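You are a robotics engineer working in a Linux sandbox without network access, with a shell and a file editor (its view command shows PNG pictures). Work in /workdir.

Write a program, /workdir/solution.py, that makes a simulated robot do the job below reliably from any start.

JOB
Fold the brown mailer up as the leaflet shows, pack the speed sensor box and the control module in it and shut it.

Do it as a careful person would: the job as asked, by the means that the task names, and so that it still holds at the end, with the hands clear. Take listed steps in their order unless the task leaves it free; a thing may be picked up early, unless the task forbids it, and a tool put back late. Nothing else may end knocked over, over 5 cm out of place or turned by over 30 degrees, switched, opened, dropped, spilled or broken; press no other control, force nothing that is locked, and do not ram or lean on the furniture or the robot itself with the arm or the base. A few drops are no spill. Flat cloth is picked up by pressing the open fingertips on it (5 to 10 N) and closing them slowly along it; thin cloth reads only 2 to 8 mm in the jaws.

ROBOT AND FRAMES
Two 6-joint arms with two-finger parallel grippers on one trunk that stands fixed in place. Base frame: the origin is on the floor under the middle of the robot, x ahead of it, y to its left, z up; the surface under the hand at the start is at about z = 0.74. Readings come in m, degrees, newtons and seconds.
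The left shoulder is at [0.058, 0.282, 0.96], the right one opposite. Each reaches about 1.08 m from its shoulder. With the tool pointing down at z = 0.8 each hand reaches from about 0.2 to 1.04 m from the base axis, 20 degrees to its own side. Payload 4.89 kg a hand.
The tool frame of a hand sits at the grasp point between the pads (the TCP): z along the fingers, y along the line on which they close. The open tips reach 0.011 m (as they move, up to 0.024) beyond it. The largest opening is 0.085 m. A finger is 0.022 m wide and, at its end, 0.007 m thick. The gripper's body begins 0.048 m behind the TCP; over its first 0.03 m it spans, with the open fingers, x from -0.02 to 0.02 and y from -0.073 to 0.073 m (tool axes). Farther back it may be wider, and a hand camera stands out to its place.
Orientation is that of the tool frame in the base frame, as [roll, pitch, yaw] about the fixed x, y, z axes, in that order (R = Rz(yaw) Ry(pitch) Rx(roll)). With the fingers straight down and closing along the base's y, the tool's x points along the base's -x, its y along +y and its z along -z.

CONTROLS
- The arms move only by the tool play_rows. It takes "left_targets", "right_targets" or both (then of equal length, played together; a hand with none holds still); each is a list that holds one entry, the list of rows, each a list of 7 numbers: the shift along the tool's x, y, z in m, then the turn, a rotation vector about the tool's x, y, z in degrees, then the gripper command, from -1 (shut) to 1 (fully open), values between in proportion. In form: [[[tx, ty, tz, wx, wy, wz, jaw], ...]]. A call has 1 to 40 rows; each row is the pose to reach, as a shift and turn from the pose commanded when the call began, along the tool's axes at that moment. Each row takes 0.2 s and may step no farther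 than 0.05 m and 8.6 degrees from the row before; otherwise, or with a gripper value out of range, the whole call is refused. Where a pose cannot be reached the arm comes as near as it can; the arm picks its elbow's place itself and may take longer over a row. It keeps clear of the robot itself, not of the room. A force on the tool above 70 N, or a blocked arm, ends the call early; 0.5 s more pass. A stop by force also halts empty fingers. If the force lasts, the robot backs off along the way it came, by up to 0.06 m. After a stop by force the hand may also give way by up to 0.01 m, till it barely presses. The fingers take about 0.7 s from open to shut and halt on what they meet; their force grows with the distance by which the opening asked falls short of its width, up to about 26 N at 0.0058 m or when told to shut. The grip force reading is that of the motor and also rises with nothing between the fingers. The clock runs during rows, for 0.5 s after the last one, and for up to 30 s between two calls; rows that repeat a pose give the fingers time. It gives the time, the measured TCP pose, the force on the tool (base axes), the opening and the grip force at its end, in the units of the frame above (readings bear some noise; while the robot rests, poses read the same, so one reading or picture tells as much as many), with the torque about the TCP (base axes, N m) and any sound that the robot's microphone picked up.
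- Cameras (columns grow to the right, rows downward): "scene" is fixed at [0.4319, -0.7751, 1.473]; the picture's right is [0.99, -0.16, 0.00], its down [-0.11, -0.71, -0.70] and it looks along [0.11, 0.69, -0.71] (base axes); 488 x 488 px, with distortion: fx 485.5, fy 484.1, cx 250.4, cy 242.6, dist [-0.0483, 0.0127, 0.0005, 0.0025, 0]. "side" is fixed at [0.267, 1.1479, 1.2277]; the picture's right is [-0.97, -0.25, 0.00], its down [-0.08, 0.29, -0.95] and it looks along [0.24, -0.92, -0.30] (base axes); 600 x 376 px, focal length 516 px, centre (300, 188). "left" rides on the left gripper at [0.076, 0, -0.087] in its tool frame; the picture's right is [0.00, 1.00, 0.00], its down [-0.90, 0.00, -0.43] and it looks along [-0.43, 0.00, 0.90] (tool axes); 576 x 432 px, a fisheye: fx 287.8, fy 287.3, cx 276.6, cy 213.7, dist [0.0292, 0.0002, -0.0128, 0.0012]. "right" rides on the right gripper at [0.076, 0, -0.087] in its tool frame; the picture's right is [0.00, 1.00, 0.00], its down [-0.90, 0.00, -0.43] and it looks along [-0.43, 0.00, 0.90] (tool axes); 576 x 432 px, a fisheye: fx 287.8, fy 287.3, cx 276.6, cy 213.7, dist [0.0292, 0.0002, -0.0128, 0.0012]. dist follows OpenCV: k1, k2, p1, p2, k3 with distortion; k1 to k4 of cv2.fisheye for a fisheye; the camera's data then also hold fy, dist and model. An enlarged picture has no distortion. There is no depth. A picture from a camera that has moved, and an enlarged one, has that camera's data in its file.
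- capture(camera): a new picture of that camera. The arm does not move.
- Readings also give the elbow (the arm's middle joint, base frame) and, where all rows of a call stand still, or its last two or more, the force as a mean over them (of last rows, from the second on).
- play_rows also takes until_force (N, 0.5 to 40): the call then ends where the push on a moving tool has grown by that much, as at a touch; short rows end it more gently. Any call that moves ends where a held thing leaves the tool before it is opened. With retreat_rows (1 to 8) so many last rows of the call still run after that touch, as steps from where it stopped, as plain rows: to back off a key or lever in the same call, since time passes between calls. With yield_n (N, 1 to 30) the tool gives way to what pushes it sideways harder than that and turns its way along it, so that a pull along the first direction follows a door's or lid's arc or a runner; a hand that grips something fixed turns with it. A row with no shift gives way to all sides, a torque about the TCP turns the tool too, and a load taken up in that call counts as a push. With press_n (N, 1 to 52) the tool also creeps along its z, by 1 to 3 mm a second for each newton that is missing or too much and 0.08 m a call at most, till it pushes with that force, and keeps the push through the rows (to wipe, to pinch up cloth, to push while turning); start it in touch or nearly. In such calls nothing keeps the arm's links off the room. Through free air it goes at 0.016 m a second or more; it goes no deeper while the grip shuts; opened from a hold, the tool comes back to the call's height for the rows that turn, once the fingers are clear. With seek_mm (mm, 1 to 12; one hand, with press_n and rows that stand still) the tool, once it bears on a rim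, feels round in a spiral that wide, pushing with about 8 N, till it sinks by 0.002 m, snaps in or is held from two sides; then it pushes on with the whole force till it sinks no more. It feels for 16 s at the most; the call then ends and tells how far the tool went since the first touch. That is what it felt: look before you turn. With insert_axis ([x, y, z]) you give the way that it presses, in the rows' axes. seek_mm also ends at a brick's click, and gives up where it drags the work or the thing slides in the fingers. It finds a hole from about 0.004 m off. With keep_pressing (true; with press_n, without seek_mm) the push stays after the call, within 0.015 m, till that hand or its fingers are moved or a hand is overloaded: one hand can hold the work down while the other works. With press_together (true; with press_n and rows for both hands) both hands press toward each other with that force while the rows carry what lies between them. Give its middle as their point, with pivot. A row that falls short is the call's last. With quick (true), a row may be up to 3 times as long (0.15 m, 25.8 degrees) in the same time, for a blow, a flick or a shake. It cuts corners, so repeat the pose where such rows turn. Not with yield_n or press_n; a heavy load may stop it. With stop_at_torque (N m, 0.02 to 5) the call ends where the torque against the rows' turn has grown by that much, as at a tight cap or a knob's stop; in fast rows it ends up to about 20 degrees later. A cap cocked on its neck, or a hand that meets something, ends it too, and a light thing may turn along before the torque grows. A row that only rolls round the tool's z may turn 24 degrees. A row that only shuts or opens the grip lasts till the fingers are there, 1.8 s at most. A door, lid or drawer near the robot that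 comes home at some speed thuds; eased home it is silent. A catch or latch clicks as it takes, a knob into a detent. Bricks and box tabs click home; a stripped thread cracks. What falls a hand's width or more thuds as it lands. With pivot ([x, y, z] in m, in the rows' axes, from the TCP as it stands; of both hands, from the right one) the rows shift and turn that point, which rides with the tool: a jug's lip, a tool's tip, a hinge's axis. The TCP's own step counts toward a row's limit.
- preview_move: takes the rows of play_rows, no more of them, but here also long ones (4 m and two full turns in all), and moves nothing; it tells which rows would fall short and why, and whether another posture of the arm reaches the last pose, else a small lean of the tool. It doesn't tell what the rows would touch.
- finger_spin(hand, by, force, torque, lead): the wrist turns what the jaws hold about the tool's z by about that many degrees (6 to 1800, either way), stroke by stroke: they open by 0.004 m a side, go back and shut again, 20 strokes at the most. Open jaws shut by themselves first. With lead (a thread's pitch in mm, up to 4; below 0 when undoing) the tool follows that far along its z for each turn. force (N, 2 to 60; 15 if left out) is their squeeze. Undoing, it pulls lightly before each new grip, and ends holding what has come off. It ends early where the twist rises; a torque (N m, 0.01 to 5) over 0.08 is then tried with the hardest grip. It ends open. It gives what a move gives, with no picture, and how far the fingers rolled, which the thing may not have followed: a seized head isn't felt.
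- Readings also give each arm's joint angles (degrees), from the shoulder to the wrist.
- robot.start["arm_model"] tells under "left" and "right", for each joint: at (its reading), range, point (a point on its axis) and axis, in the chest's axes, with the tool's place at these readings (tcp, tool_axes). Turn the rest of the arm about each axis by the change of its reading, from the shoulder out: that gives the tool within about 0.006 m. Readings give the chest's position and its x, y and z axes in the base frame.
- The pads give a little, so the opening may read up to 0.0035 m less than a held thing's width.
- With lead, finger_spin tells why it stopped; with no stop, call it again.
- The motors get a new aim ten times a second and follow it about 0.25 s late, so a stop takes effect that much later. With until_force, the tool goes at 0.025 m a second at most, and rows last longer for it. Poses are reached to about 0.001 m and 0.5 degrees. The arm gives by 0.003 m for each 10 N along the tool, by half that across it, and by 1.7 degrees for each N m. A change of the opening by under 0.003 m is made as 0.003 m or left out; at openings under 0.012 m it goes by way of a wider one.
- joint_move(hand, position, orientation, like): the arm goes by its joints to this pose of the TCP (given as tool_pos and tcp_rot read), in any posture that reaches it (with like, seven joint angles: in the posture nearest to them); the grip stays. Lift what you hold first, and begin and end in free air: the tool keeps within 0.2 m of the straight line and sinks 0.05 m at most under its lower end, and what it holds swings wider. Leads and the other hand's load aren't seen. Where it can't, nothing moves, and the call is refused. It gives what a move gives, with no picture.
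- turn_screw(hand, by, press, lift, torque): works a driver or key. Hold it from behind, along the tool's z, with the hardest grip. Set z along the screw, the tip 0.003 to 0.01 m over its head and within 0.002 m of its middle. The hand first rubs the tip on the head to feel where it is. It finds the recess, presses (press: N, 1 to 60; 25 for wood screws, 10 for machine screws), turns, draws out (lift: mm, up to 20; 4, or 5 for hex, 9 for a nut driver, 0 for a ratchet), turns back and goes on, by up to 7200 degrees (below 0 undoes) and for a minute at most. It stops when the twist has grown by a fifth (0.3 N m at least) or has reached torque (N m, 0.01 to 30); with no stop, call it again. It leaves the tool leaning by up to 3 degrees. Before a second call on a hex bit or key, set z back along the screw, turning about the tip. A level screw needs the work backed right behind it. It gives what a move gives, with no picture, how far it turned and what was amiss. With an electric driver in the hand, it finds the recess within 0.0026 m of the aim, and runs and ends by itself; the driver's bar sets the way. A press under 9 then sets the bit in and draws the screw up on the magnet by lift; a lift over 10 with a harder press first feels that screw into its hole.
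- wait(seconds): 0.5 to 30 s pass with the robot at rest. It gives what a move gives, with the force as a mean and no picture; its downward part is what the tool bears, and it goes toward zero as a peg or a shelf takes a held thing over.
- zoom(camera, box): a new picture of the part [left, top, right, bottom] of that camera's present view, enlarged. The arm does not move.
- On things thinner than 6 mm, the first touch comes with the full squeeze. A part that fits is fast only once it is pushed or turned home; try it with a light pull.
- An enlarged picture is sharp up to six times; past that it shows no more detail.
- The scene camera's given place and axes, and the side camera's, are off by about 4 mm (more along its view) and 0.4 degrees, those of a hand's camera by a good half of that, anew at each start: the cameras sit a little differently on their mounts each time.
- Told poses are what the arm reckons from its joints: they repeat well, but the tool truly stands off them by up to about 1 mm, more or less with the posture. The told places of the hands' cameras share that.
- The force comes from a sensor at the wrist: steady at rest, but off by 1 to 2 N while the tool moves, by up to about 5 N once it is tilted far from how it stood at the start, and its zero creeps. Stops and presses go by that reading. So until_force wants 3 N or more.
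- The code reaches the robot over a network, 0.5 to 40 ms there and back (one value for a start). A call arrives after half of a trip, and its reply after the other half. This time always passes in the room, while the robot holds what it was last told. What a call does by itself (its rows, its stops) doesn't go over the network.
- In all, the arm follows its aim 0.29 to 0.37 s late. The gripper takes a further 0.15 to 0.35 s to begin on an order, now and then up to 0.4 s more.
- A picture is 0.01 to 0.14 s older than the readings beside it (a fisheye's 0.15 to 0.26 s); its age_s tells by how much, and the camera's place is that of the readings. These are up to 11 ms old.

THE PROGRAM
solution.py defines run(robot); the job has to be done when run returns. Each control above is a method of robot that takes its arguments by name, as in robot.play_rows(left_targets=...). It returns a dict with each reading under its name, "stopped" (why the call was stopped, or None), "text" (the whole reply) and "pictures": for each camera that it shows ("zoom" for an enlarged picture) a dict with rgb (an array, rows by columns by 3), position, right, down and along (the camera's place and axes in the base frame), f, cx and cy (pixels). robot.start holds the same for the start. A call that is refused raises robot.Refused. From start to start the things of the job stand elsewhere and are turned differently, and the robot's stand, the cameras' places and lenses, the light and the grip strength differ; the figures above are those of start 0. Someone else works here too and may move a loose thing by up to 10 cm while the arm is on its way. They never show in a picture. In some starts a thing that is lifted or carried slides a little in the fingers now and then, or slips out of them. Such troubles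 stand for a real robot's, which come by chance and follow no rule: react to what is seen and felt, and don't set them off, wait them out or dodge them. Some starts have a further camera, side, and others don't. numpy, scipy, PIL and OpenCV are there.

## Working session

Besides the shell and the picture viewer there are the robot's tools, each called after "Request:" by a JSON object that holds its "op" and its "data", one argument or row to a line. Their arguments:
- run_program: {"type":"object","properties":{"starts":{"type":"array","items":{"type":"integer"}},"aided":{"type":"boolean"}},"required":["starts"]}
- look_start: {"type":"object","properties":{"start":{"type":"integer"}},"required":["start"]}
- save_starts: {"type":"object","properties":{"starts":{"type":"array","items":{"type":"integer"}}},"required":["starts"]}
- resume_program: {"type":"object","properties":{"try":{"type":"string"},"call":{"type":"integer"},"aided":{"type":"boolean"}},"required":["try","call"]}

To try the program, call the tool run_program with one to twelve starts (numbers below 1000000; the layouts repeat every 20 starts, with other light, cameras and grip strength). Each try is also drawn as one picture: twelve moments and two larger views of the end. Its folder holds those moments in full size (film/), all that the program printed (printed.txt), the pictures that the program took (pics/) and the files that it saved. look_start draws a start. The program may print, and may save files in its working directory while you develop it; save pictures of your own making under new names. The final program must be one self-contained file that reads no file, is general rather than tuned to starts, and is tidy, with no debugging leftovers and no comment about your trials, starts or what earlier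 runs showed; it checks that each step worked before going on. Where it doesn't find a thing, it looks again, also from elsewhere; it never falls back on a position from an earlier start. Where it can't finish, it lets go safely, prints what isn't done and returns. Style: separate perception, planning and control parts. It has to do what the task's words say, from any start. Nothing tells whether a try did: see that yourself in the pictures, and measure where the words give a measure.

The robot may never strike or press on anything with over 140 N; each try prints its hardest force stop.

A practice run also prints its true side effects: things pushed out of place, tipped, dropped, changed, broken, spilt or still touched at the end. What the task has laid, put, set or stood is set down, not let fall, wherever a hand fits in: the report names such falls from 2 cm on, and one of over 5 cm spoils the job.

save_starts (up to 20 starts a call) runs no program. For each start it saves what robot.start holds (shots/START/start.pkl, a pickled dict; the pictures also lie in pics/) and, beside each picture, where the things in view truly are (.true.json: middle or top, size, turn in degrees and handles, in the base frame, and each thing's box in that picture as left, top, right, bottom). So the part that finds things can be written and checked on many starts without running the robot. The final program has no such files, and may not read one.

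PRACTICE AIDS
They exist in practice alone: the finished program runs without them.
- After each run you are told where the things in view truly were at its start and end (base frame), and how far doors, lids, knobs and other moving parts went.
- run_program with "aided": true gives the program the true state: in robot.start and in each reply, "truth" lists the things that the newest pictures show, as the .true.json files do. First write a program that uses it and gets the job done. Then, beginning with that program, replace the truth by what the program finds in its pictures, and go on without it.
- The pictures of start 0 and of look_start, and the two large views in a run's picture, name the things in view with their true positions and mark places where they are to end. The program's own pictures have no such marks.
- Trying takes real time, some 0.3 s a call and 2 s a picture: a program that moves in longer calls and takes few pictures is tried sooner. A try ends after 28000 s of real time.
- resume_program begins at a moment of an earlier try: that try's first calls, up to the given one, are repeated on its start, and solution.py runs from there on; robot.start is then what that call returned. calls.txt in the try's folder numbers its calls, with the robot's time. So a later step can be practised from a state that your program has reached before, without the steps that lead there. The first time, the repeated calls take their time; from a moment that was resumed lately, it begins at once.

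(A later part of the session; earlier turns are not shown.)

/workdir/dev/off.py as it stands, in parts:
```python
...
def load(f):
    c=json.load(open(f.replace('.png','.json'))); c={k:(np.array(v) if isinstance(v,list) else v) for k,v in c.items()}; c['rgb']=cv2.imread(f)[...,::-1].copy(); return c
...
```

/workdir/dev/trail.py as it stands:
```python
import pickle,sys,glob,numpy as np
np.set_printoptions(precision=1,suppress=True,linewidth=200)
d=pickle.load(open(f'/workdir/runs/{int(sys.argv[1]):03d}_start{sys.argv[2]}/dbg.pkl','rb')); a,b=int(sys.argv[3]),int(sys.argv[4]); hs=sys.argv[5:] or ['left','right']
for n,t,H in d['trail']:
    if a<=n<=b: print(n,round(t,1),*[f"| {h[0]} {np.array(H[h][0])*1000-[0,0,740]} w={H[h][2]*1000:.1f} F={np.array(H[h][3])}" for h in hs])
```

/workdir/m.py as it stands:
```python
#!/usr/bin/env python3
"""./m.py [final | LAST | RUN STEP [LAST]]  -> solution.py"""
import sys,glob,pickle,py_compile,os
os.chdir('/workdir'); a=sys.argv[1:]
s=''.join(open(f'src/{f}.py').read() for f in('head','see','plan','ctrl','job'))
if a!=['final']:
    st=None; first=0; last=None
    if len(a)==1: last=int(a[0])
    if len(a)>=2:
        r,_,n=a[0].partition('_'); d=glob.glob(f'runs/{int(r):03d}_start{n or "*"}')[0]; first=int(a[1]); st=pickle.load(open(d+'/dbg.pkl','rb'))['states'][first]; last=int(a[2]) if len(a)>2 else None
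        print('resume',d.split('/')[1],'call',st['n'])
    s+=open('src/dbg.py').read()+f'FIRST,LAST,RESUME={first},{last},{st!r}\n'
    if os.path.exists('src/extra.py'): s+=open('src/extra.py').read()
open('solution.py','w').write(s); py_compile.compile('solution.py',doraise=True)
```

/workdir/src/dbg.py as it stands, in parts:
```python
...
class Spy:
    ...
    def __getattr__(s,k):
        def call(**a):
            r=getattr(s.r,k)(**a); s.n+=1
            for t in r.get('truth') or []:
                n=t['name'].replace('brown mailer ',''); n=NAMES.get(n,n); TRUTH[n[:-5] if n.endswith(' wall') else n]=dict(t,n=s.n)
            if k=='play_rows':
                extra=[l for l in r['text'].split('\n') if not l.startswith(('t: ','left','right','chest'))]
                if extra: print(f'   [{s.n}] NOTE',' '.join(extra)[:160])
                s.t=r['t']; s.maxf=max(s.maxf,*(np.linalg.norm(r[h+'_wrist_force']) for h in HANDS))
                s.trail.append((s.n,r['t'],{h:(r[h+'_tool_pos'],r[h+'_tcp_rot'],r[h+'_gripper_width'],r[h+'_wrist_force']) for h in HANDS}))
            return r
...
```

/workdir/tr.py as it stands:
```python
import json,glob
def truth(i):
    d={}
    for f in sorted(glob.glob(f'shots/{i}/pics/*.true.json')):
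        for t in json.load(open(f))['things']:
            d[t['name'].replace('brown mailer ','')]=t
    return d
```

Request:
{"op": "resume_program", "data": {
  "try": "038_start1",
  "call": 309,
  "aided": true
}}

```text
start 1: the program ran to its end; ended at 755 s after 77 calls; force stops 0; side effects: none; picture: runs/039_start1/film.png
truly, at the start (base frame, m): brown mailer middle [0.597, 0.066, 0.741], turned 69.0 degrees; speed sensor box middle [0.629, 0.432, 0.749], turned 139.0 degrees; brown mailer inside top [0.594, 0.067, 0.743], turned 69.0 degrees; control module middle [0.696, -0.218, 0.749], turned -72.0 degrees; brown mailer left inner wall middle [0.532, -0.106, 0.741], turned to -0.0 degrees (shut 90.0, open 0.0); brown mailer left wall top middle [0.543, -0.076, 0.741], turned to -0.0 degrees (shut 90.0, open 0.0); brown mailer left outer wall middle [0.555, -0.045, 0.741], turned to -0.0 degrees (shut 90.0, open 0.0); brown mailer left front ear middle [0.634, -0.063, 0.741], turned to -0.0 degrees (shut 90.0, open 0.0); brown mailer left back ear middle [0.484, -0.006, 0.741], turned to 0.0 degrees (shut 90.0, open 0.0); brown mailer right inner wall middle [0.663, 0.238, 0.741], turned to -0.0 degrees (shut 90.0, open 0.0); brown mailer left lid wing middle [0.411, 0.031, 0.741], turned to 0.0 degrees (shut 90.0, open 0.0); brown mailer front wall middle [0.673, 0.037, 0.741], turned to 0.0 degrees (shut 90.0, open 0.0); brown mailer right wall top middle [0.651, 0.208, 0.741], turned to -0.0 degrees (shut 90.0, open 0.0); brown mailer back wall middle [0.521, 0.095, 0.741], turned to -0.0 degrees (shut 90.0, open 0.0); brown mailer right outer wall middle [0.639, 0.177, 0.741], turned to -0.0 degrees (shut 90.0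, open 0.0); brown mailer right back ear middle [0.561, 0.195, 0.741], turned to 0.0 degrees (shut 90.0, open 0.0)
truly, at the end (base frame, m): brown mailer middle [0.501, 0.001, 0.741], turned -88.0 degrees; speed sensor box middle [0.497, -0.002, 0.752], turned 92.0 degrees; brown mailer inside top [0.505, 0.001, 0.743], turned -88.0 degrees; control module middle [0.494, 0.0, 0.77], turned -88.0 degrees; brown mailer right wall top middle [0.504, -0.084, 0.802], turned to 87.3 degrees (shut 90.0, open 0.0); brown mailer left wall top middle [0.499, 0.086, 0.802], turned to 83.4 degrees (shut 90.0, open 0.0); brown mailer right back ear middle [0.532, -0.083, 0.77], turned to 89.5 degrees (shut 90.0, open 0.0); brown mailer left back ear middle [0.527, 0.087, 0.77], turned to 89.5 degrees (shut 90.0, open 0.0); brown mailer right outer wall middle [0.504, -0.088, 0.772], turned to 89.5 degrees (shut 90.0, open 0.0); brown mailer left outer wall middle [0.498, 0.089, 0.772], turned to 89.6 degrees (shut 90.0, open 0.0); brown mailer right lid wing middle [0.505, -0.071, 0.778], turned to 103.1 degrees (shut 90.0, open 0.0); brown mailer right inner wall middle [0.504, -0.081, 0.773], turned to 92.0 degrees (shut 90.0, open 0.0); brown mailer left lid wing middle [0.5, 0.073, 0.778], turned to 103.3 degrees (shut 90.0, open 0.0); brown mailer left inner wall middle [0.499, 0.082, 0.773], turned to 95.9 degrees (shut 90.0, open 0.0); brown mailer right front ear middle [0.475, -0.085, 0.77], turned to 89.4 degrees (shut 90.0, open 0.0); brown mailer left front ear middle [0.469, 0.085, 0.77], turned to 89.4 degrees (shut 90.0, open 0.0)
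truly, parts that move: brown mailer left inner wall turns from 90 (shut) to 0 (open) degrees: -0 at the start, -0.1 to 136.7 on the way, 95.9 at the end; brown mailer left wall top turns from 90 (shut) to 0 (open) degrees: -0 at the start, -0 to 84.8 on the way, 83.4 at the end; brown mailer left outer wall turns from 90 (shut) to 0 (open) degrees: -0 at the start, -0.1 to 90.4 on the way, 89.6 at the end; brown mailer left front ear turns from 90 (shut) to 0 (open) degrees: -0 at the start, -63.1 to 158.4 on the way, 89.4 at the end; brown mailer left back ear turns from 90 (shut) to 0 (open) degrees: 0 at the start, -49.2 to 156.7 on the way, 89.5 at the end; brown mailer right inner wall turns from 90 (shut) to 0 (open) degrees: -0 at the start, -0 to 137.8 on the way, 92 at the end; brown mailer left lid wing turns from 90 (shut) to 0 (open) degrees: 0 at the start, 0 to 172 on the way, 103.3 at the end; brown mailer front wall turns from 90 (shut) to 0 (open) degrees: 0 at the start, 0 to 156.7 on the way, 89.2 at the end
  [326] look at [4.3 1.6] 1.2 mis 0.008 err [ 1.3 -0.4] -0.1 Ltop=90/83! Linner=90/96!
15 pack the speed sensor  t=632 F=3
  [343] look at [4.5 1.7] 1.2 mis 0.008 err [ 1.5 -0.4] -0.1 Ltop=90/83! Linner=90/96!
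16 pack the control modul t=662 F=3
  [368] look at [0.3 7. ] 1.9 mis 0.010 err [ 1.3 -0. ] -0.1 lid=-28/-34 tuck=52/58 Ltop=90/83! Linner=90/96! Lwing=109/104 Rwing=110/103
17 fold the wings and the t=720 F=7
   [381] NOTE stopped in row 4 (left hand): the held thing left the tool; the commanded pose is now the measured one
  [386] look at [0.2 6.6] 2.0 mis 0.028 err [ 1.2 -0.4] 0.0 lid=92 tuck=88 Ltop=90/83! Linner=90/96! Lwing=109/103! Rwing=110/103!
18 shut the lid t=755 F=19
The mailer is folded, packed and shut.
```

View /workdir/runs/039_start1/film.png

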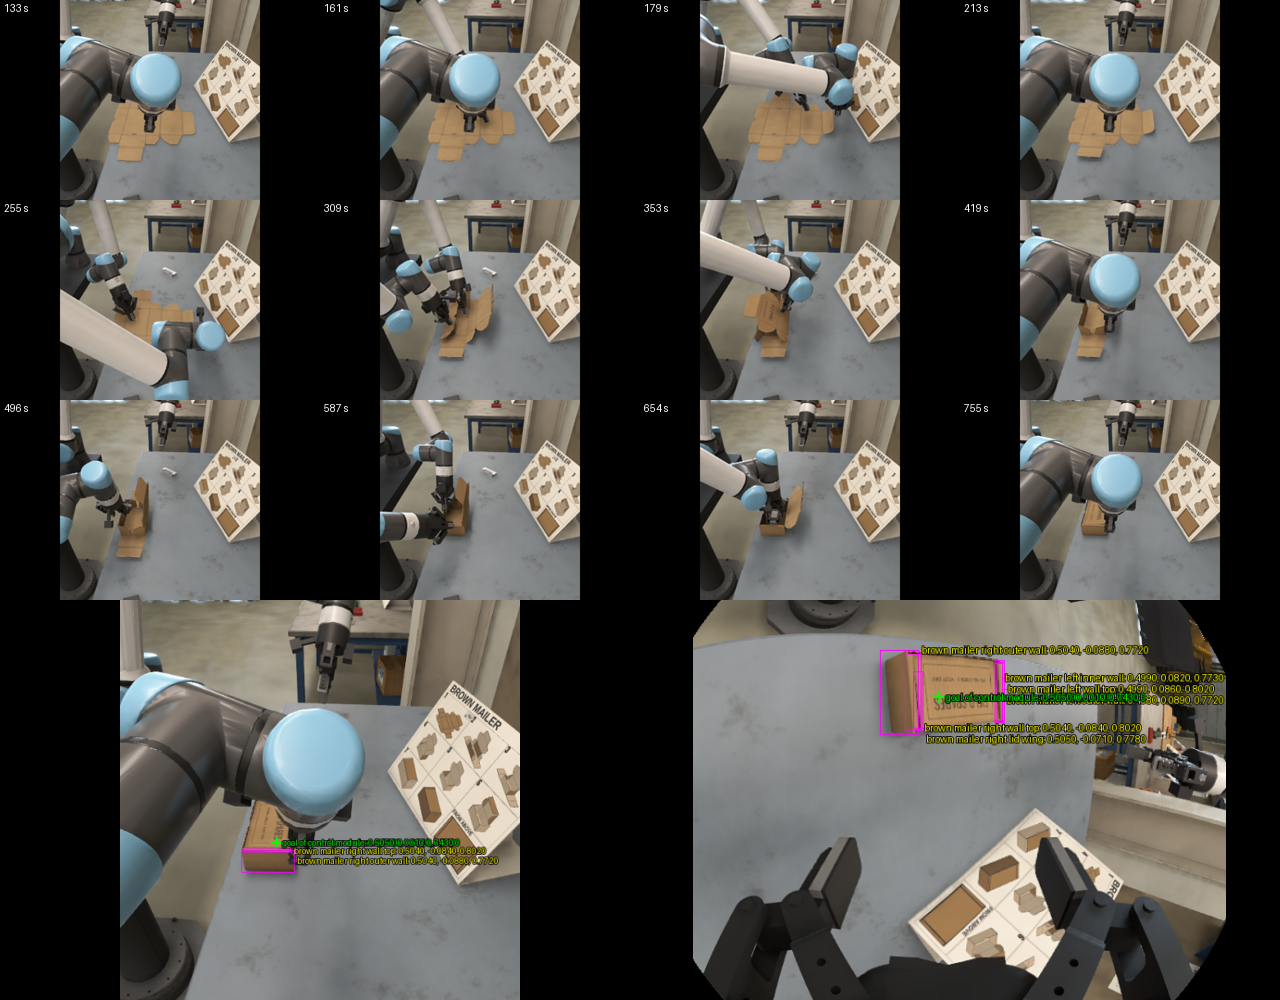

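```bash
cd /workdir; ./m.py; cp -r src src_v1; python3 - <<'E'
import sys; sys.path.insert(0,'/workdir')
from tr import truth
import json,glob
for i in range(20):
    T={}
    for f in glob.glob(f'/workdir/shots/{i}/pics/*.true.json'):
        d=json.load(open(f)); d=d if isinstance(d,list) else d.get('things',d)
        for t in d: T[t['name']]=t
    print(i,[(k[:7],[round(x*1000) for x in T[k]['centre'][:2]],round(T[k].get('yaw',T[k].get('turn',0)))) for k in('brown mailer','speed sensor box','control module') if k in T])
E
```

```text
0 [('brown m', [510, 11], -92), ('speed s', [476, 281], -130), ('control', [516, -385], 117)]
1 [('brown m', [597, 66], 69), ('speed s', [629, 432], 139), ('control', [696, -218], -72)]
2 [('brown m', [551, 82], 150), ('speed s', [615, 394], 89), ('control', [435, -354], 71)]
3 [('brown m', [479, -133], -9), ('speed s', [424, 299], 138), ('control', [499, -314], 153)]
4 [('brown m', [524, -84], -150), ('speed s', [597, 191], 110), ('control', [527, -456], -96)]
5 [('brown m', [429, 9], -116), ('speed s', [436, 241], -30), ('control', [611, -333], -122)]
6 [('brown m', [637, -7], -25), ('speed s', [683, 387], -98), ('control', [752, -339], 81)]
7 [('brown m', [623, 28], -163), ('speed s', [555, 264], -94), ('control', [524, -341], -13)]
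8 [('brown m', [519, 62], -67), ('speed s', [444, 295], 28), ('control', [417, -267], -73)]
9 [('brown m', [550, 42], -129), ('speed s', [412, 322], -169), ('control', [455, -300], 27)]
10 [('brown m', [490, -31], -115), ('speed s', [450, 228], -75), ('control', [402, -289], -38)]
11 [('brown m', [400, 29], 143), ('speed s', [449, 400], 177), ('control', [390, -314], -175)]
12 [('brown m', [504, 15], 37), ('speed s', [523, 305], -62), ('control', [434, -230], 99)]
13 [('brown m', [589, 38], -163), ('speed s', [514, 411], -72), ('control', [567, -241], -47)]
14 [('brown m', [483, -47], 1), ('speed s', [440, 324], 142), ('control', [497, -255], 48)]
15 [('brown m', [585, 58], -135), ('speed s', [565, 294], -162), ('control', [488, -354], 166)]
16 [('brown m', [574, -46], 50), ('speed s', [570, 240], 31), ('control', [630, -322], 115)]
17 [('brown m', [665, 10], 59), ('speed s', [668, 228], -56), ('control', [639, -448], 168)]
18 [('brown m', [600, 26], 56), ('speed s', [706, 351], -49), ('control', [483, -299], 88)]
19 [('brown m', [712, 92], 36), ('speed s', [584, 477], -84), ('control', [690, -211], -147)]
```

Request:
{"op": "run_program", "data": {
  "starts": [11,19,3,6],
  "aided": true
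}}

```text
start 11: the program ran to its end; ended at 334 s after 193 calls; force stops 0; side effects: none; picture: runs/040_start11/film.png
truly, at the start (base frame, m): brown mailer middle [0.4, 0.029, 0.741], turned 143.0 degrees; speed sensor box middle [0.449, 0.4, 0.749], turned 177.0 degrees; brown mailer inside top [0.398, 0.026, 0.743], turned 143.0 degrees; control module middle [0.39, -0.314, 0.749], turned -175.0 degrees; brown mailer right front ear middle [0.362, 0.157, 0.741], turned to -0.0 degrees (shut 90.0, open 0.0); brown mailer front wall middle [0.449, 0.094, 0.741], turned to 0.0 degrees (shut 90.0, open 0.0); brown mailer left inner wall middle [0.548, -0.081, 0.741], turned to -0.0 degrees (shut 90.0, open 0.0); brown mailer left wall top middle [0.522, -0.062, 0.741], turned to -0.0 degrees (shut 90.0, open 0.0); brown mailer left outer wall middle [0.495, -0.042, 0.741], turned to -0.0 degrees (shut 90.0, open 0.0); brown mailer left front ear middle [0.534, 0.029, 0.741], turned to -0.0 degrees (shut 90.0, open 0.0); leaflet middle [0.808, 0.071, 0.873], turned -77.0 degrees; brown mailer left back ear middle [0.439, -0.099, 0.741], turned to 0.0 degrees (shut 90.0, open 0.0); brown mailer right outer wall middle [0.305, 0.1, 0.741], turned to -0.0 degrees (shut 90.0, open 0.0); brown mailer left lid wing middle [0.383, -0.16, 0.741], turned to 0.0 degrees (shut 90.0, open 0.0); brown mailer right wall top middle [0.279, 0.12, 0.741], turned to -0.0 degrees (shut 90.0, open 0.0); brown mailer right inner wall middle [0.253, 0.139, 0.741], turned to -0.0 degrees (shut 90.0, open 0.0)
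truly, at the end (base frame, m): brown mailer middle [0.353, 0.003, 0.741], turned -86.0 degrees; speed sensor box middle [0.449, 0.4, 0.749], turned 177.0 degrees; brown mailer inside top [0.357, 0.003, 0.743], turned -86.0 degrees; control module middle [0.486, -0.385, 0.749], turned -175.0 degrees; brown mailer left inner wall middle [0.341, 0.184, 0.754], turned to 25.2 degrees (shut 90.0, open 0.0); brown mailer left front ear middle [0.281, 0.103, 0.769], turned to -29.5 degrees (shut 90.0, open 0.0); brown mailer left wall top middle [0.343, 0.155, 0.742], turned to 0.0 degrees (shut 90.0, open 0.0); brown mailer left outer wall middle [0.345, 0.121, 0.742], turned to 0.1 degrees (shut 90.0, open 0.0); brown mailer left back ear middle [0.417, 0.115, 0.762], turned to 0.2 degrees (shut 90.0, open 0.0); brown mailer left lid wing middle [0.47, 0.111, 0.825], turned to 0.1 degrees (shut 90.0, open 0.0); brown mailer front wall middle [0.299, -0.001, 0.771], turned to 84.0 degrees (shut 90.0, open 0.0); brown mailer back wall middle [0.425, 0.008, 0.764], turned to 47.0 degrees (shut 90.0, open 0.0); brown mailer lid middle [0.477, 0.012, 0.824], turned to 4.3 degrees (shut 90.0, open 0.0); brown mailer right lid wing middle [0.484, -0.087, 0.825], turned to 0.1 degrees (shut 90.0, open 0.0); brown mailer tuck flap middle [0.51, 0.014, 0.89], turned to 33.1 degrees (shut 90.0, open 0.0); brown mailer right front ear middle [0.295, -0.106, 0.769], turned to -29.5 degrees (shut 90.0, open 0.0)
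truly, parts that move: brown mailer right front ear turns from 90 (shut) to 0 (open) degrees: -0 at the start, -62.5 to -0 on the way, -29.5 at the end; brown mailer front wall turns from 90 (shut) to 0 (open) degrees: 0 at the start, 0 to 156.3 on the way, 84 at the end; brown mailer left inner wall turns from 90 (shut) to 0 (open) degrees: -0 at the start, -0.1 to 58.1 on the way, 25.2 at the end; brown mailer left wall top turns from 90 (shut) to 0 (open) degrees: -0 at the start, -0 to 10.6 on the way, 0 at the end; brown mailer left outer wall turns from 90 (shut) to 0 (open) degrees: -0 at the start, -0 to 0.1 on the way, 0.1 at the end; brown mailer left front ear turns from 90 (shut) to 0 (open) degrees: -0 at the start, -62.5 to -0 on the way, -29.5 at the end; brown mailer left back ear turns from 90 (shut) to 0 (open) degrees: 0 at the start, 0 to 0.2 on the way, 0.2 at the end; brown mailer right outer wall turns from 90 (shut) to 0 (open) degrees: -0 at the start, -0 to 0.4 on the way, 0.3 at the end
  [6] edge 265.0 at [-27.7  50.6] -126.8 mis 0.004 err [-0.9  0.9] 0.1
0 find the mailer and th t=4 F=1
  [35] look at [-43.6  70.6] -73.0 mis 0.004 err [0.4 1.6] -0.2
  [51] look at [-32.1  29.7] -29.1 mis 0.003 err [1.2 1.1] -0.3
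  [69] look at [-3.8  0.5] -2.3 mis 0.002 err [2.2 0.2] -0.0
  [86] look at [-1.   0.3] -0.4 mis 0.002 err [ 1.8 -0. ] -0.2
1 lay the blank straight t=131 F=12
  [100] cal [ 0.1 -0.7 -0.9 -0.6  2.2 -1.8] [ 1.   0.  -0.3 -1.   0.4  0.5] at [-2.7  0.5] -0.3 mis 0.002 err [0.1 0.2] -0.0
2 measure the cameras ag t=150 F=2
  [117] look at [-2.1  0.4] -0.3 mis 0.002 err [ 0.9 -0. ] -0.0 tuck=25
3 raise the tuck flap of t=180 F=30
  [134] look at [-3.1  0.6] -0.2 mis 0.002 err [0.2 0.2] 0.1 Rinner=23/25
4 raise the right inner  t=209 F=30
  [151] look at [-2.8  0.4] -0.2 mis 0.002 err [0.6 0. ] 0.2 Linner=24/25
5 raise the left inner w t=237 F=28
  [167] look at [-4.1  0.1] 1.4 mis 0.002 err [0.3 0.1] 0.1 back=48 lid=5/4 tuck=33/33
6 raise the lid off the  t=274 F=34
  bent 160.0
  [186] look at [-3.   4.7] 4.0 mis 0.002 err [0.1 1.4] -0.2 front=85 Lfe=-32 Rfe=-31
7 fold the front wall up t=322 F=47
Trouble while trying to fold the back wall up: the move was stopped: the left hand fell short.
Trouble while trying to fold the back wall up: the move was stopped: the left hand fell short.
Trouble while trying to fold the back wall up: the move was stopped: the left hand fell short.
8 fold the back wall up t=332 F=1
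The hands could not draw back fully: the move was stopped: the left hand fell short.
Not done: fold the back wall up; fold the right ears in; fold the left ears in; stand the back wall upright; roll the left side wall and lock its tab; roll the right side wall and lock its tab; bend the lid back; pack the speed sensor box; pack the control module; fold the wings and the tuck flap; shut the lid.

start 19: the program ran to its end; ended at 189 s after 120 calls; force stops 0; side effects: none; picture: runs/040_start19/film.png
truly, at the start (base frame, m): brown mailer middle [0.712, 0.092, 0.741], turned 36.0 degrees; speed sensor box middle [0.584, 0.477, 0.749], turned -84.0 degrees; brown mailer inside top [0.71, 0.095, 0.743], turned 36.0 degrees; control module middle [0.69, -0.211, 0.749], turned -147.0 degrees; brown mailer left inner wall middle [0.563, -0.017, 0.741], turned to -0.0 degrees (shut 90.0, open 0.0); brown mailer left wall top middle [0.59, 0.002, 0.741], turned to -0.0 degrees (shut 90.0, open 0.0); brown mailer tuck flap middle [0.571, 0.283, 0.741], turned to -0.0 degrees (shut 90.0, open 0.0); brown mailer left outer wall middle [0.616, 0.022, 0.741], turned to -0.0 degrees (shut 90.0, open 0.0); brown mailer left front ear middle [0.673, -0.036, 0.741], turned to -0.0 degrees (shut 90.0, open 0.0); brown mailer lid middle [0.616, 0.222, 0.741], turned to -0.0 degrees (shut 90.0, open 0.0); brown mailer left back ear middle [0.578, 0.093, 0.741], turned to 0.0 degrees (shut 90.0, open 0.0); brown mailer left lid wing middle [0.537, 0.163, 0.741], turned to 0.0 degrees (shut 90.0, open 0.0); brown mailer right lid wing middle [0.696, 0.281, 0.741], turned to 0.0 degrees (shut 90.0, open 0.0); brown mailer front wall middle [0.76, 0.026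, 0.741], turned to 0.0 degrees (shut 90.0, open 0.0); brown mailer back wall middle [0.664, 0.158, 0.741], turned to -0.0 degrees (shut 90.0, open 0.0); brown mailer right back ear middle [0.751, 0.22, 0.741], turned to 0.0 degrees (shut 90.0, open 0.0)
truly, at the end (base frame, m): brown mailer middle [0.54, 0.009, 0.742], turned -87.0 degrees; speed sensor box middle [0.584, 0.477, 0.749], turned -84.0 degrees; brown mailer inside top [0.544, 0.009, 0.743], turned -87.0 degrees; control module middle [0.6, -0.384, 0.749], turned -148.0 degrees; brown mailer back wall middle [0.622, 0.013, 0.742], turned to -0.0 degrees (shut 90.0, open 0.0); brown mailer lid middle [0.701, 0.016, 0.742], turned to 0.0 degrees (shut 90.0, open 0.0); brown mailer left back ear middle [0.615, 0.12, 0.742], turned to 0.1 degrees (shut 90.0, open 0.0); brown mailer left lid wing middle [0.697, 0.115, 0.742], turned to 0.1 degrees (shut 90.0, open 0.0); brown mailer right back ear middle [0.625, -0.095, 0.742], turned to 0.1 degrees (shut 90.0, open 0.0); brown mailer left outer wall middle [0.535, 0.127, 0.742], turned to 0.0 degrees (shut 90.0, open 0.0); brown mailer right lid wing middle [0.706, -0.082, 0.742], turned to 0.1 degrees (shut 90.0, open 0.0); brown mailer tuck flap middle [0.778, 0.02, 0.742], turned to 0.0 degrees (shut 90.0, open 0.0); brown mailer left wall top middle [0.533, 0.16, 0.742], turned to 0.1 degrees (shut 90.0, open 0.0); brown mailer right outer wall middle [0.546, -0.11, 0.742], turned to 0.0 degrees (shut 90.0, open 0.0); brown mailer front wall middle [0.459, 0.005, 0.742], turned to 0.0 degrees (shut 90.0, open 0.0); brown mailer left inner wall middle [0.531, 0.193, 0.742], turned to 0.0 degrees (shut 90.0, open 0.0)
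truly, parts that move: brown mailer left inner wall turns from 90 (shut) to 0 (open) degrees: -0 at the start, -0 to -0 on the way, 0 at the end; brown mailer left wall top turns from 90 (shut) to 0 (open) degrees: -0 at the start, -0 to 0.1 on the way, 0.1 at the end; brown mailer tuck flap turns from 90 (shut) to 0 (open) degrees: -0 at the start, -0 to -0 on the way, 0 at the end; brown mailer left outer wall turns from 90 (shut) to 0 (open) degrees: -0 at the start, -0 to -0 on the way, 0 at the end; brown mailer left front ear turns from 90 (shut) to 0 (open) degrees: -0 at the start, -0 to -0 on the way, 0 at the end; brown mailer lid turns from 90 (shut) to 0 (open) degrees: -0 at the start, -0 to -0 on the way, 0 at the end; brown mailer left back ear turns from 90 (shut) to 0 (open) degrees: 0 at the start, 0 to 0.1 on the way, 0.1 at the end; brown mailer left lid wing turns from 90 (shut) to 0 (open) degrees: 0 at the start, 0 to 0.1 on the way, 0.1 at the end
  [6] edge 459.0 at [-90.9 168. ] 125.9 mis 0.005 err [-0.4 -0.7] -0.6
0 find the mailer and th t=4 F=1
Trouble while trying to lay the blank straight at the table's edge: the fingertips found nothing firm to hold.
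  [40] look at [-85.8 168.3] 125.7 mis 0.002 err [-1.6 -2.2] -0.1
  [57] look at [10.4 77.4] 70.0 mis 0.003 err [-0.3 -3.3] -0.3
  [75] look at [27.1 35.4] 28.8 mis 0.002 err [ 2.1 -2.6] -0.1
  [92] look at [5.5 1.9] 1.6 mis 0.003 err [ 3.1 -1.8] -0.0
1 lay the blank straight t=145 F=12
  [106] cal [ 0.5 -2.5  3.4 -1.1  1.7 -0.1] [ 0.3 -0.7  7.  -1.1  2.3 -0.1] at [2.  3.2] 1.5 mis 0.002 err [-0.3 -0.4] -0.1
2 measure the cameras ag t=165 F=2
Trouble while trying to raise the tuck flap off the table: the move was stopped: the right hand fell short.
Trouble while trying to raise the tuck flap off the table: the move was stopped: the left hand fell short.
Trouble while trying to raise the tuck flap off the table: the move was stopped: the left hand fell short.
3 raise the tuck flap of t=184 F=28
Not done: raise the tuck flap off the table; raise the right inner wall off the table; raise the left inner wall off the table; raise the lid off the table; fold the front wall up; fold the back wall up; fold the right ears in; fold the left ears in; stand the back wall upright; roll the left side wall and lock its tab; roll the right side wall and lock its tab; bend the lid back; pack the speed sensor box; pack the control module; fold the wings and the tuck flap; shut the lid.

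start 3: the program ran to its end; ended at 462 s after 237 calls; force stops 1, the hardest at 70 N; side effects: none; picture: runs/040_start3/film.png
truly, at the start (base frame, m): brown mailer middle [0.479, -0.133, 0.741], turned -9.0 degrees; speed sensor box middle [0.424, 0.299, 0.749], turned 138.0 degrees; brown mailer inside top [0.479, -0.129, 0.743], turned -9.0 degrees; control module middle [0.499, -0.314, 0.749], turned 153.0 degrees; brown mailer tuck flap middle [0.517, 0.101, 0.741], turned to -0.0 degrees (shut 90.0, open 0.0); brown mailer lid middle [0.504, 0.026, 0.741], turned to -0.0 degrees (shut 90.0, open 0.0); brown mailer right lid wing middle [0.602, 0.01, 0.741], turned to 0.0 degrees (shut 90.0, open 0.0); brown mailer left lid wing middle [0.407, 0.042, 0.741], turned to 0.0 degrees (shut 90.0, open 0.0); brown mailer back wall middle [0.492, -0.053, 0.741], turned to -0.0 degrees (shut 90.0, open 0.0); brown mailer right back ear middle [0.598, -0.071, 0.741], turned to 0.0 degrees (shut 90.0, open 0.0); brown mailer left back ear middle [0.385, -0.037, 0.741], turned to 0.0 degrees (shut 90.0, open 0.0); brown mailer right front ear middle [0.572, -0.23, 0.741], turned to -0.0 degrees (shut 90.0, open 0.0); crew four box middle [0.99, -0.5, 0.82], turned -82.0 degrees; brown mailer front wall middle [0.466, -0.214, 0.741], turned to 0.0 degrees (shut 90.0, open 0.0); brown mailer right inner wall middle [0.661, -0.163, 0.741], turned to -0.0 degrees (shut 90.0, open 0.0); brown mailer right wall top middle [0.629, -0.158, 0.741], turned to -0.0 degrees (shut 90.0, open 0.0)
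truly, at the end (base frame, m): brown mailer middle [0.424, 0.016, 0.742], turned -82.0 degrees; speed sensor box middle [0.451, 0.383, 0.749], turned 138.0 degrees; brown mailer inside top [0.428, 0.016, 0.743], turned -82.0 degrees; control module middle [0.447, -0.412, 0.749], turned 154.0 degrees; brown mailer left lid wing middle [0.485, 0.124, 0.848], turned to 0.1 degrees (shut 90.0, open 0.0); brown mailer left front ear middle [0.352, 0.114, 0.77], turned to -11.8 degrees (shut 90.0, open 0.0); brown mailer tuck flap middle [0.514, 0.028, 0.921], turned to 27.7 degrees (shut 90.0, open 0.0); brown mailer lid middle [0.499, 0.026, 0.848], turned to -14.8 degrees (shut 90.0, open 0.0); brown mailer front wall middle [0.371, 0.008, 0.771], turned to 86.9 degrees (shut 90.0, open 0.0); brown mailer left inner wall middle [0.398, 0.195, 0.755], turned to 24.4 degrees (shut 90.0, open 0.0); brown mailer left outer wall middle [0.407, 0.133, 0.742], turned to 0.6 degrees (shut 90.0, open 0.0); brown mailer left back ear middle [0.473, 0.129, 0.769], turned to -25.2 degrees (shut 90.0, open 0.0); brown mailer left wall top middle [0.403, 0.166, 0.742], turned to 0.9 degrees (shut 90.0, open 0.0); brown mailer right lid wing middle [0.495, -0.065, 0.854], turned to 53.0 degrees (shut 90.0, open 0.0); brown mailer back wall middle [0.478, 0.023, 0.772], turned to 83.8 degrees (shut 90.0, open 0.0); brown mailer right front ear middle [0.405, -0.078, 0.771], turned to 76.0 degrees (shut 90.0, open 0.0)
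truly, parts that move: brown mailer tuck flap turns from 90 (shut) to 0 (open) degrees: -0 at the start, -0 to 58.9 on the way, 27.7 at the end; brown mailer lid turns from 90 (shut) to 0 (open) degrees: -0 at the start, -33.8 to 10.1 on the way, -14.8 at the end; brown mailer right lid wing turns from 90 (shut) to 0 (open) degrees: 0 at the start, 0 to 99.8 on the way, 53 at the end; brown mailer left lid wing turns from 90 (shut) to 0 (open) degrees: 0 at the start, 0 to 0.1 on the way, 0.1 at the end; brown mailer back wall turns from 90 (shut) to 0 (open) degrees: -0 at the start, -0 to 154.7 on the way, 83.8 at the end; brown mailer right back ear turns from 90 (shut) to 0 (open) degrees: 0 at the start, -47.5 to 17.6 on the way, 3.4 at the end; brown mailer left back ear turns from 90 (shut) to 0 (open) degrees: 0 at the start, -47.5 to 0.1 on the way, -25.2 at the end; brown mailer right front ear turns from 90 (shut) to 0 (open) degrees: -0 at the start, -37 to 147.5 on the way, 76 at the end
E stops so far: 1, the hardest at 70 N
   [201] NOTE stops so far: 1, the hardest at 70 N
   [202] NOTE stops so far: 1, the hardest at 70 N
  [204] look at [-4.4 31.8] 8.1 mis 0.005 err [-0.2  0.8] -0.4 front=73 back=81 lid=11/-0 tuck=29/35 Lbe=-15/-26 Rbe=-19/-26
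8 fold the back wall up t=388 F=40
   [205] NOTE stops so far: 1, the hardest at 70 N
   [207] NOTE stops so far: 1, the hardest at 70 N
   [208] NOTE stops so far: 1, the hardest at 70 N
   [209] NOTE stops so far: 1, the hardest at 70 N
   [210] NOTE stops so far: 1, the hardest at 70 N
   [211] NOTE stops so far: 1, the hardest at 70 N
   [212] NOTE stops so far: 1, the hardest at 70 N
   [213] NOTE stops so far: 1, the hardest at 70 N
   [214] NOTE stops so far: 1, the hardest at 70 N
   [215] NOTE stops so far: 1, the hardest at 70 N
   [216] NOTE stops so far: 1, the hardest at 70 N
   [217] NOTE stops so far: 1, the hardest at 70 N
   [218] NOTE stops so far: 1, the hardest at 70 N
   [219] NOTE stops so far: 1, the hardest at 70 N
  [221] look at [-16.1  30.3] 8.0 mis 0.081 err [-0.1  0.3] -0.5 front=89 back=65 lid=11/-15! Lbe=-15/-25! Rfe=87/76 Rbe=23/3 Rwing=0/53!
Trouble while trying to fold the right ears in: an ear still stands out.
   [222] NOTE stops so far: 1, the hardest at 70 N
  [224] look at [-16.   30.2] 8.0 mis 0.081 err [-0.   0.2] -0.5 lid=11/-15! Lbe=-15/-25! Rfe=87/76! Rbe=23/3! Rwing=0/53!
   [225] NOTE stops so far: 1, the hardest at 70 N
  [226] confirm 0.097
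Trouble while trying to fold the right ears in: the mailer has been moved.
   [227] NOTE stops so far: 1, the hardest at 70 N
   [228] NOTE stops so far: 1, the hardest at 70 N
   [229] NOTE stops so far: 1, the hardest at 70 N
   [230] NOTE stops so far: 1, the hardest at 70 N
  [232] look at [-16.   30.4] 8.0 mis 0.081 err [0.  0.4] -0.5 lid=11/-15! Lbe=-15/-25! Rfe=87/76! Rbe=23/3! Rwing=0/53!
   [233] NOTE stops so far: 1, the hardest at 70 N
  [234] confirm 0.097
Trouble while trying to fold the right ears in: the mailer has been moved.
9 fold the right ears in t=457 F=35
   [235] NOTE stops so far: 1, the hardest at 70 N
   [236] NOTE stops so far: 1, the hardest at 70 N
   [237] NOTE stops so far: 1, the hardest at 70 N
Not done: fold the right ears in; fold the left ears in; stand the back wall upright; roll the left side wall and lock its tab; roll the right side wall and lock its tab; bend the lid back; pack the speed sensor box; pack the control module; fold the wings and the tuck flap; shut the lid.

start 6: the program ran to its end; ended at 110 s after 69 calls; force stops 0; side effects: none; picture: runs/040_start6/film.png
truly, at the start (base frame, m): brown mailer middle [0.637, -0.007, 0.741], turned -25.0 degrees; speed sensor box middle [0.683, 0.387, 0.749], turned -98.0 degrees; brown mailer inside top [0.639, -0.004, 0.743], turned -25.0 degrees; control module middle [0.752, -0.339, 0.749], turned 81.0 degrees; brown mailer right front ear middle [0.701, -0.125, 0.741], turned to -0.0 degrees (shut 90.0, open 0.0); brown mailer left lid wing middle [0.616, 0.181, 0.741], turned to 0.0 degrees (shut 90.0, open 0.0); brown mailer tuck flap middle [0.738, 0.208, 0.741], turned to -0.0 degrees (shut 90.0, open 0.0); brown mailer lid middle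 [0.706, 0.139, 0.741], turned to -0.0 degrees (shut 90.0, open 0.0); brown mailer left back ear middle [0.574, 0.11, 0.741], turned to 0.0 degrees (shut 90.0, open 0.0); brown mailer front wall middle [0.603, -0.081, 0.741], turned to 0.0 degrees (shut 90.0, open 0.0); brown mailer right inner wall middle [0.805, -0.085, 0.741], turned to -0.0 degrees (shut 90.0, open 0.0); brown mailer right wall top middle [0.775, -0.072, 0.741], turned to -0.0 degrees (shut 90.0, open 0.0); brown mailer right outer wall middle [0.745, -0.057, 0.741], turned to -0.0 degrees (shut 90.0, open 0.0); brown mailer back wall middle [0.672, 0.067, 0.741], turned to -0.0 degrees (shut 90.0, open 0.0); brown mailer left outer wall middle [0.53, 0.043, 0.741], turned to -0.0 degrees (shut 90.0, open 0.0); brown mailer left wall top middle [0.5, 0.057, 0.741], turned to -0.0 degrees (shut 90.0, open 0.0)
truly, at the end (base frame, m): brown mailer middle [0.54, 0.01, 0.742], turned -87.0 degrees; speed sensor box middle [0.683, 0.387, 0.749], turned -98.0 degrees; brown mailer inside top [0.544, 0.011, 0.743], turned -87.0 degrees; control module middle [0.752, -0.339, 0.749], turned 81.0 degrees; brown mailer back wall middle [0.621, 0.014, 0.742], turned to -0.0 degrees (shut 90.0, open 0.0); brown mailer lid middle [0.701, 0.018, 0.741], turned to 0.0 degrees (shut 90.0, open 0.0); brown mailer left back ear middle [0.615, 0.121, 0.742], turned to 0.1 degrees (shut 90.0, open 0.0); brown mailer left lid wing middle [0.697, 0.117, 0.742], turned to 0.1 degrees (shut 90.0, open 0.0); brown mailer right back ear middle [0.625, -0.093, 0.742], turned to 0.1 degrees (shut 90.0, open 0.0); brown mailer left outer wall middle [0.534, 0.129, 0.742], turned to 0.0 degrees (shut 90.0, open 0.0); brown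 mailer right lid wing middle [0.706, -0.081, 0.742], turned to 0.1 degrees (shut 90.0, open 0.0); brown mailer tuck flap middle [0.777, 0.021, 0.742], turned to 0.0 degrees (shut 90.0, open 0.0); brown mailer left wall top middle [0.533, 0.162, 0.742], turned to 0.0 degrees (shut 90.0, open 0.0); brown mailer right outer wall middle [0.545, -0.108, 0.742], turned to 0.0 degrees (shut 90.0, open 0.0); brown mailer front wall middle [0.459, 0.007, 0.742], turned to 0.0 degrees (shut 90.0, open 0.0); brown mailer left inner wall middle [0.531, 0.195, 0.742], turned to 0.0 degrees (shut 90.0, open 0.0)
truly, parts that move: brown mailer right front ear turns from 90 (shut) to 0 (open) degrees: -0 at the start, -0 to -0 on the way, 0 at the end; brown mailer left lid wing turns from 90 (shut) to 0 (open) degrees: 0 at the start, 0 to 0.1 on the way, 0.1 at the end; brown mailer tuck flap turns from 90 (shut) to 0 (open) degrees: -0 at the start, -0 to -0 on the way, 0 at the end; brown mailer lid turns from 90 (shut) to 0 (open) degrees: -0 at the start, -0 to -0 on the way, 0 at the end; brown mailer left back ear turns from 90 (shut) to 0 (open) degrees: 0 at the start, 0 to 0.1 on the way, 0.1 at the end; brown mailer front wall turns from 90 (shut) to 0 (open) degrees: 0 at the start, 0 to 0 on the way, 0 at the end; brown mailer right inner wall turns from 90 (shut) to 0 (open) degrees: -0 at the start, -0 to -0 on the way, 0 at the end; brown mailer right wall top turns from 90 (shut) to 0 (open) degrees: -0 at the start, -0 to -0 on the way, 0 at the end
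  [6] edge 459.0 at [ 8.9 91.2] 65.4 mis 0.007 err [-1.2 -2.2] 0.5
0 find the mailer and th t=4 F=1
  [24] look at [27.  29.6] 23.4 mis 0.003 err [ 0.5 -3.9] 0.1
  [41] look at [4.3 0.5] 1.1 mis 0.003 err [ 2.3 -3.2] 0.2
1 lay the blank straight t=65 F=12
  [55] cal [ 1.6  0.4  1.4 -1.3  3.  -1. ] [ 0.5  0.1  2.2 -2.2  1.6  1. ] at [0.9 3.2] 1.2 mis 0.002 err [-1.1 -0.5] 0.2
2 measure the cameras ag t=85 F=2
Trouble while trying to raise the tuck flap off the table: the move was stopped: the right hand fell short.
Trouble while trying to raise the tuck flap off the table: the move was stopped: the left hand fell short.
Trouble while trying to raise the tuck flap off the table: the move was stopped: the left hand fell short.
3 raise the tuck flap of t=106 F=29
Not done: raise the tuck flap off the table; raise the right inner wall off the table; raise the left inner wall off the table; raise the lid off the table; fold the front wall up; fold the back wall up; fold the right ears in; fold the left ears in; stand the back wall upright; roll the left side wall and lock its tab; roll the right side wall and lock its tab; bend the lid back; pack the speed sensor box; pack the control module; fold the wings and the tuck flap; shut the lid.
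```

```bash
cd /workdir && sed -i "s/if not l.startswith(('t: ','left','right','chest'))/if not l.startswith(('t: ','left','right','chest','stops so far'))/" src/dbg.py; grep -v "stops so far: 1, the hardest at 70 N$" runs/040_start3/printed.txt | head -40; grep -m3 -n "hardest" runs/040_start3/printed.txt; echo; python3 dev/trail.py 40 11 183 200; echo; python3 dev/trail.py 40 6 53 70; echo; python3 dev/trail.py 40 19 25 40
```

```text
  [6] edge 309.0 at [133.3  82.1] 80.9 mis 0.006 err [-2.8 -0.6] 0.0
0 find the mailer and th t=5 F=2
  [46] look at [39.1  3.6] 26.2 mis 0.002 err [-1.9 -1.8] -0.1
  [63] look at [ 2.4 -1.5] 1.4 mis 0.002 err [-1.  -2.6] 0.1
1 lay the blank straight t=106 F=12
  [77] cal [ 0.4  0.4  4.  -1.9  0.1 -1.3] [-1.4  1.2  2.5 -1.  -0.4  0.4] at [3.1 0.9] 1.3 mis 0.003 err [-0.2 -0.2] 0.0
2 measure the cameras ag t=126 F=4
  [94] look at [2.8 1.1] 1.3 mis 0.002 err [-0.2 -0.1] 0.0 tuck=25
3 raise the tuck flap of t=157 F=27
  [111] look at [2.5 1.6] 1.3 mis 0.003 err [-0.2 -0.1] -0.3 Rinner=24/25
4 raise the right inner  t=186 F=26
  [128] look at [2.5 1.6] 1.3 mis 0.003 err [-0.5 -0.3] 0.1 Linner=23/25
5 raise the left inner w t=215 F=28
  [145] look at [1.9 1.1] 2.8 mis 0.002 err [-0.1 -0.3] -0.1 back=48 lid=3/1 tuck=36/36
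6 raise the lid off the  t=254 F=33
   [156] NOTE stops so far: 1, the hardest at 70 N stopped in row 4 (left hand): the force on the tool passed its limit at 70 N (the readings are from after the stop); the co
Trouble while trying to fold the front wall up: the move was stopped: stopped in row 4 (left hand): the force on the tool passed its limit at 70 N (the readings are from after the stop); the commanded pose is now the measured one.
Trouble while trying to fold the front wall up: the move was stopped: the left hand fell short.
  [166] look at [-6.8 37.8] 10.2 mis 0.006 err [0.2 1.7] -0.2 front=85 Lfe=-12 Rfe=-12/-11
  bent 149.0
  [185] look at [-6.8 38.5] 10.4 mis 0.006 err [-0.2  1.7] -0.1 front=88 Lfe=-17 Rfe=-16/-16
7 fold the front wall up t=346 F=45
  bent 160.0
   [199] NOTE stops so far: 1, the hardest at 70 N stopped in row 4 (left hand): the held thing left the tool; the commanded pose is now the measured one
  [204] look at [-4.4 31.8] 8.1 mis 0.005 err [-0.2  0.8] -0.4 front=73 back=81 lid=11/-0 tuck=29/35 Lbe=-15/-26 Rbe=-19/-26
8 fold the back wall up t=388 F=40
  [221] look at [-16.1  30.3] 8.0 mis 0.081 err [-0.1  0.3] -0.5 front=89 back=65 lid=11/-15! Lbe=-15/-25! Rfe=87/76 Rbe=23/3 Rwing=0/53!
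Trouble while trying to fold the right ears in: an ear still stands out.
  [224] look at [-16.   30.2] 8.0 mis 0.081 err [-0.   0.2] -0.5 lid=11/-15! Lbe=-15/-25! Rfe=87/76! Rbe=23/3! Rwing=0/53!
  [226] confirm 0.097
Trouble while trying to fold the right ears in: the mailer has been moved.
  [232] look at [-16.   30.4] 8.0 mis 0.081 err [0.  0.4] -0.5 lid=11/-15! Lbe=-15/-25! Rfe=87/76! Rbe=23/3! Rwing=0/53!
  [234] confirm 0.097
Trouble while trying to fold the right ears in: the mailer has been moved.
9 fold the right ears in t=457 F=35
Not done: fold the right ears in; fold the left ears in; stand the back wall upright; roll the left side wall and lock its tab; roll the right side wall and lock its tab; bend the lid back; pack the speed sensor box; pack the control module; fold the wings and the tuck flap; shut the lid.
16:   [156] NOTE stops so far: 1, the hardest at 70 N stopped in row 4 (left hand): the force on the tool passed its limit at 70 N (the readings are from after the stop); the co
18:   [157] NOTE stops so far: 1, the hardest at 70 N
20:   [158] NOTE stops so far: 1, the hardest at 70 N

183 314.2 | l [378.3  56.5  94.3] w=0.0 F=[ 1.1  1.3 -0.9] | r [257.6 -42.2 123.5] w=0.0 F=[ 0.2  0.1 -0.9]
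184 322.1 | l [453.6 210.4 277.2] w=85.1 F=[ 0.2  0.4 -0.3] | r [ 455.3 -208.9  276.6] w=84.9 F=[ 0.2 -0.3 -1.1]
187 326.8 | l [325.7 153.1 104.5] w=45.3 F=[0.6 0.7 0. ] | r [ 454.8 -209.3  277.1] w=84.9 F=[ 0.7  0.  -1.2]
188 328.3 | l [325.4 153.1 104.6] w=57.3 F=[0.7 1.  0.1] | r [ 454.7 -209.2  277.1] w=84.9 F=[ 0.2  0.2 -1. ]
189 329.1 | l [325.5 153.9 105.4] w=57.3 F=[ 0.5  0.3 -0.1] | r [ 454.7 -209.3  277.1] w=84.9 F=[ 0.5  0.2 -1.2]
190 330.9 | l [325.4 153.8 105.6] w=69.2 F=[ 0.6  0.5 -0.2] | r [ 454.7 -209.3  277.1] w=84.9 F=[ 0.7  0.  -1.2]
191 331.8 | l [325.4 153.8 105.6] w=69.2 F=[ 0.8  0.3 -0.2] | r [ 454.7 -209.3  277.1] w=84.9 F=[ 0.4  0.1 -1.3]

56 88.8 | l [680.3   3.5  79.6] w=0.0 F=[-0.7 -0.3  1.3] | r [ 648.5 -209.5  277.2] w=85.3 F=[ 1.4 -1.6 -0.7]
58 90.1 | l [680.1   3.4  37.1] w=0.0 F=[-0.2 -0.3  1.5] | r [ 648.5 -209.5  277.2] w=85.3 F=[ 1.6 -1.7 -0.4]
59 91.8 | l [680.2   3.4  28.3] w=0.0 F=[-1.7  1.4 10.7] | r [ 648.3 -209.4  277.4] w=85.3 F=[ 1.9 -1.8 -1. ]
60 92.9 | l [680.    3.5  28. ] w=0.0 F=[-4.2  2.8 22.1] | r [ 647.8 -209.3  277.5] w=85.3 F=[ 1.2 -1.8 -0.5]
61 93.8 | l [680.    3.5  28. ] w=0.0 F=[-4.8  2.8 26.3] | r [ 647.7 -209.3  277.5] w=85.3 F=[ 1.4 -1.4 -0.8]
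62 94.7 | l [680.    3.5  27.9] w=0.0 F=[-5.1  3.  28.2] | r [ 647.7 -209.3  277.6] w=85.3 F=[ 1.4 -1.7 -0.9]
63 99.5 | l [680.    3.5  27.9] w=0.0 F=[-5.2  3.4 28.5] | r [822.9   2.1 276.6] w=0.0 F=[ 0.1 -0.9 -0.1]
64 102.0 | l [680.    3.2  29.5] w=11.9 F=[ 0.3 -0.1  4.7] | r [823.6   1.7 276.2] w=0.0 F=[ 0.5 -0.8 -0.1]
65 104.4 | l [679.7   2.9  31.5] w=24.0 F=[ 0.2 -0.6  3.4] | r [823.6   1.7 276.2] w=0.0 F=[-0.1 -0.9 -0.4]
66 105.8 | l [671.4   8.1  31.3] w=24.3 F=[ 0.  -0.5  2. ] | r [823.6   1.7 276.2] w=0.0 F=[-0.1 -0.8 -0.6]

25 41.5 | l [612.8 193.6  25.3] w=0.0 F=[-2.7  0.6  9.9] | r [ 647.2 -210.5  277.6] w=85.1 F=[ 0.7 -0.5 -1.5]
26 45.2 | l [612.8 193.6  25.3] w=0.0 F=[-2.8  0.6 10.1] | r [762.5  54.7  79.4] w=0.0 F=[ 0.2 -0.1 -0.6]
27 46.5 | l [612.8 193.6  25.3] w=0.0 F=[-2.9  0.5  9.8] | r [763.4  55.   35.6] w=0.0 F=[ 0.1 -0.6 -1.1]
28 48.0 | l [612.8 193.6  25.3] w=0.0 F=[-2.6  0.7  9.9] | r [763.   54.7  27. ] w=0.0 F=[ 0.  -0.4  2.8]
29 48.9 | l [612.8 193.6  25.3] w=0.0 F=[-2.4  0.5  9.6] | r [763.   54.7  26.8] w=0.0 F=[-1.1 -0.5  6. ]
30 49.8 | l [612.8 193.6  25.3] w=0.0 F=[-2.1  0.4  9.7] | r [763.   54.7  26.7] w=0.0 F=[-1.5 -0.8  7.8]
31 50.6 | l [612.8 193.6  25.3] w=0.0 F=[-2.1  0.7  9.4] | r [763.   54.7  26.7] w=0.0 F=[-1.4 -0.8  7.9]
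32 53.0 | l [612.6 193.4  26.9] w=12.6 F=[-0.3 -0.3  2.2] | r [763.   54.7  26.6] w=0.0 F=[-1.6 -0.9  8.3]
33 54.5 | l [612.4 200.8  40.6] w=11.8 F=[-0.7  1.3 -0.3] | r [763.   54.7  26.6] w=0.0 F=[-1.8 -0.9  8.1]
34 56.0 | l [612.2 230.7 114.6] w=11.8 F=[-0.7  0.4  0. ] | r [763.   54.7  26.6] w=0.0 F=[-1.6 -0.9  8. ]
35 57.9 | l [612.5 230.5 114.5] w=11.8 F=[-0.9  0.2  0. ] | r [763.   54.4  27.8] w=12.9 F=[ 0.  -0.5  2.3]
36 59.4 | l [612.6 230.5 114.4] w=11.8 F=[-0.8  0.1  0.1] | r [763.6  47.5  40.2] w=11.8 F=[ 0.1 -0.6 -0.9]
37 60.9 | l [612.5 230.4 114.4] w=11.8 F=[-0.9  0.4  0. ] | r [763.3  17.1 114. ] w=11.8 F=[ 0.3 -0.2 -1.2]
38 64.1 | l [648.1 210.1 276.4] w=85.1 F=[-0.8  1.6 -0.2] | r [ 648.5 -209.9  277.4] w=85.1 F=[ 0.3  0.  -1.5]
```

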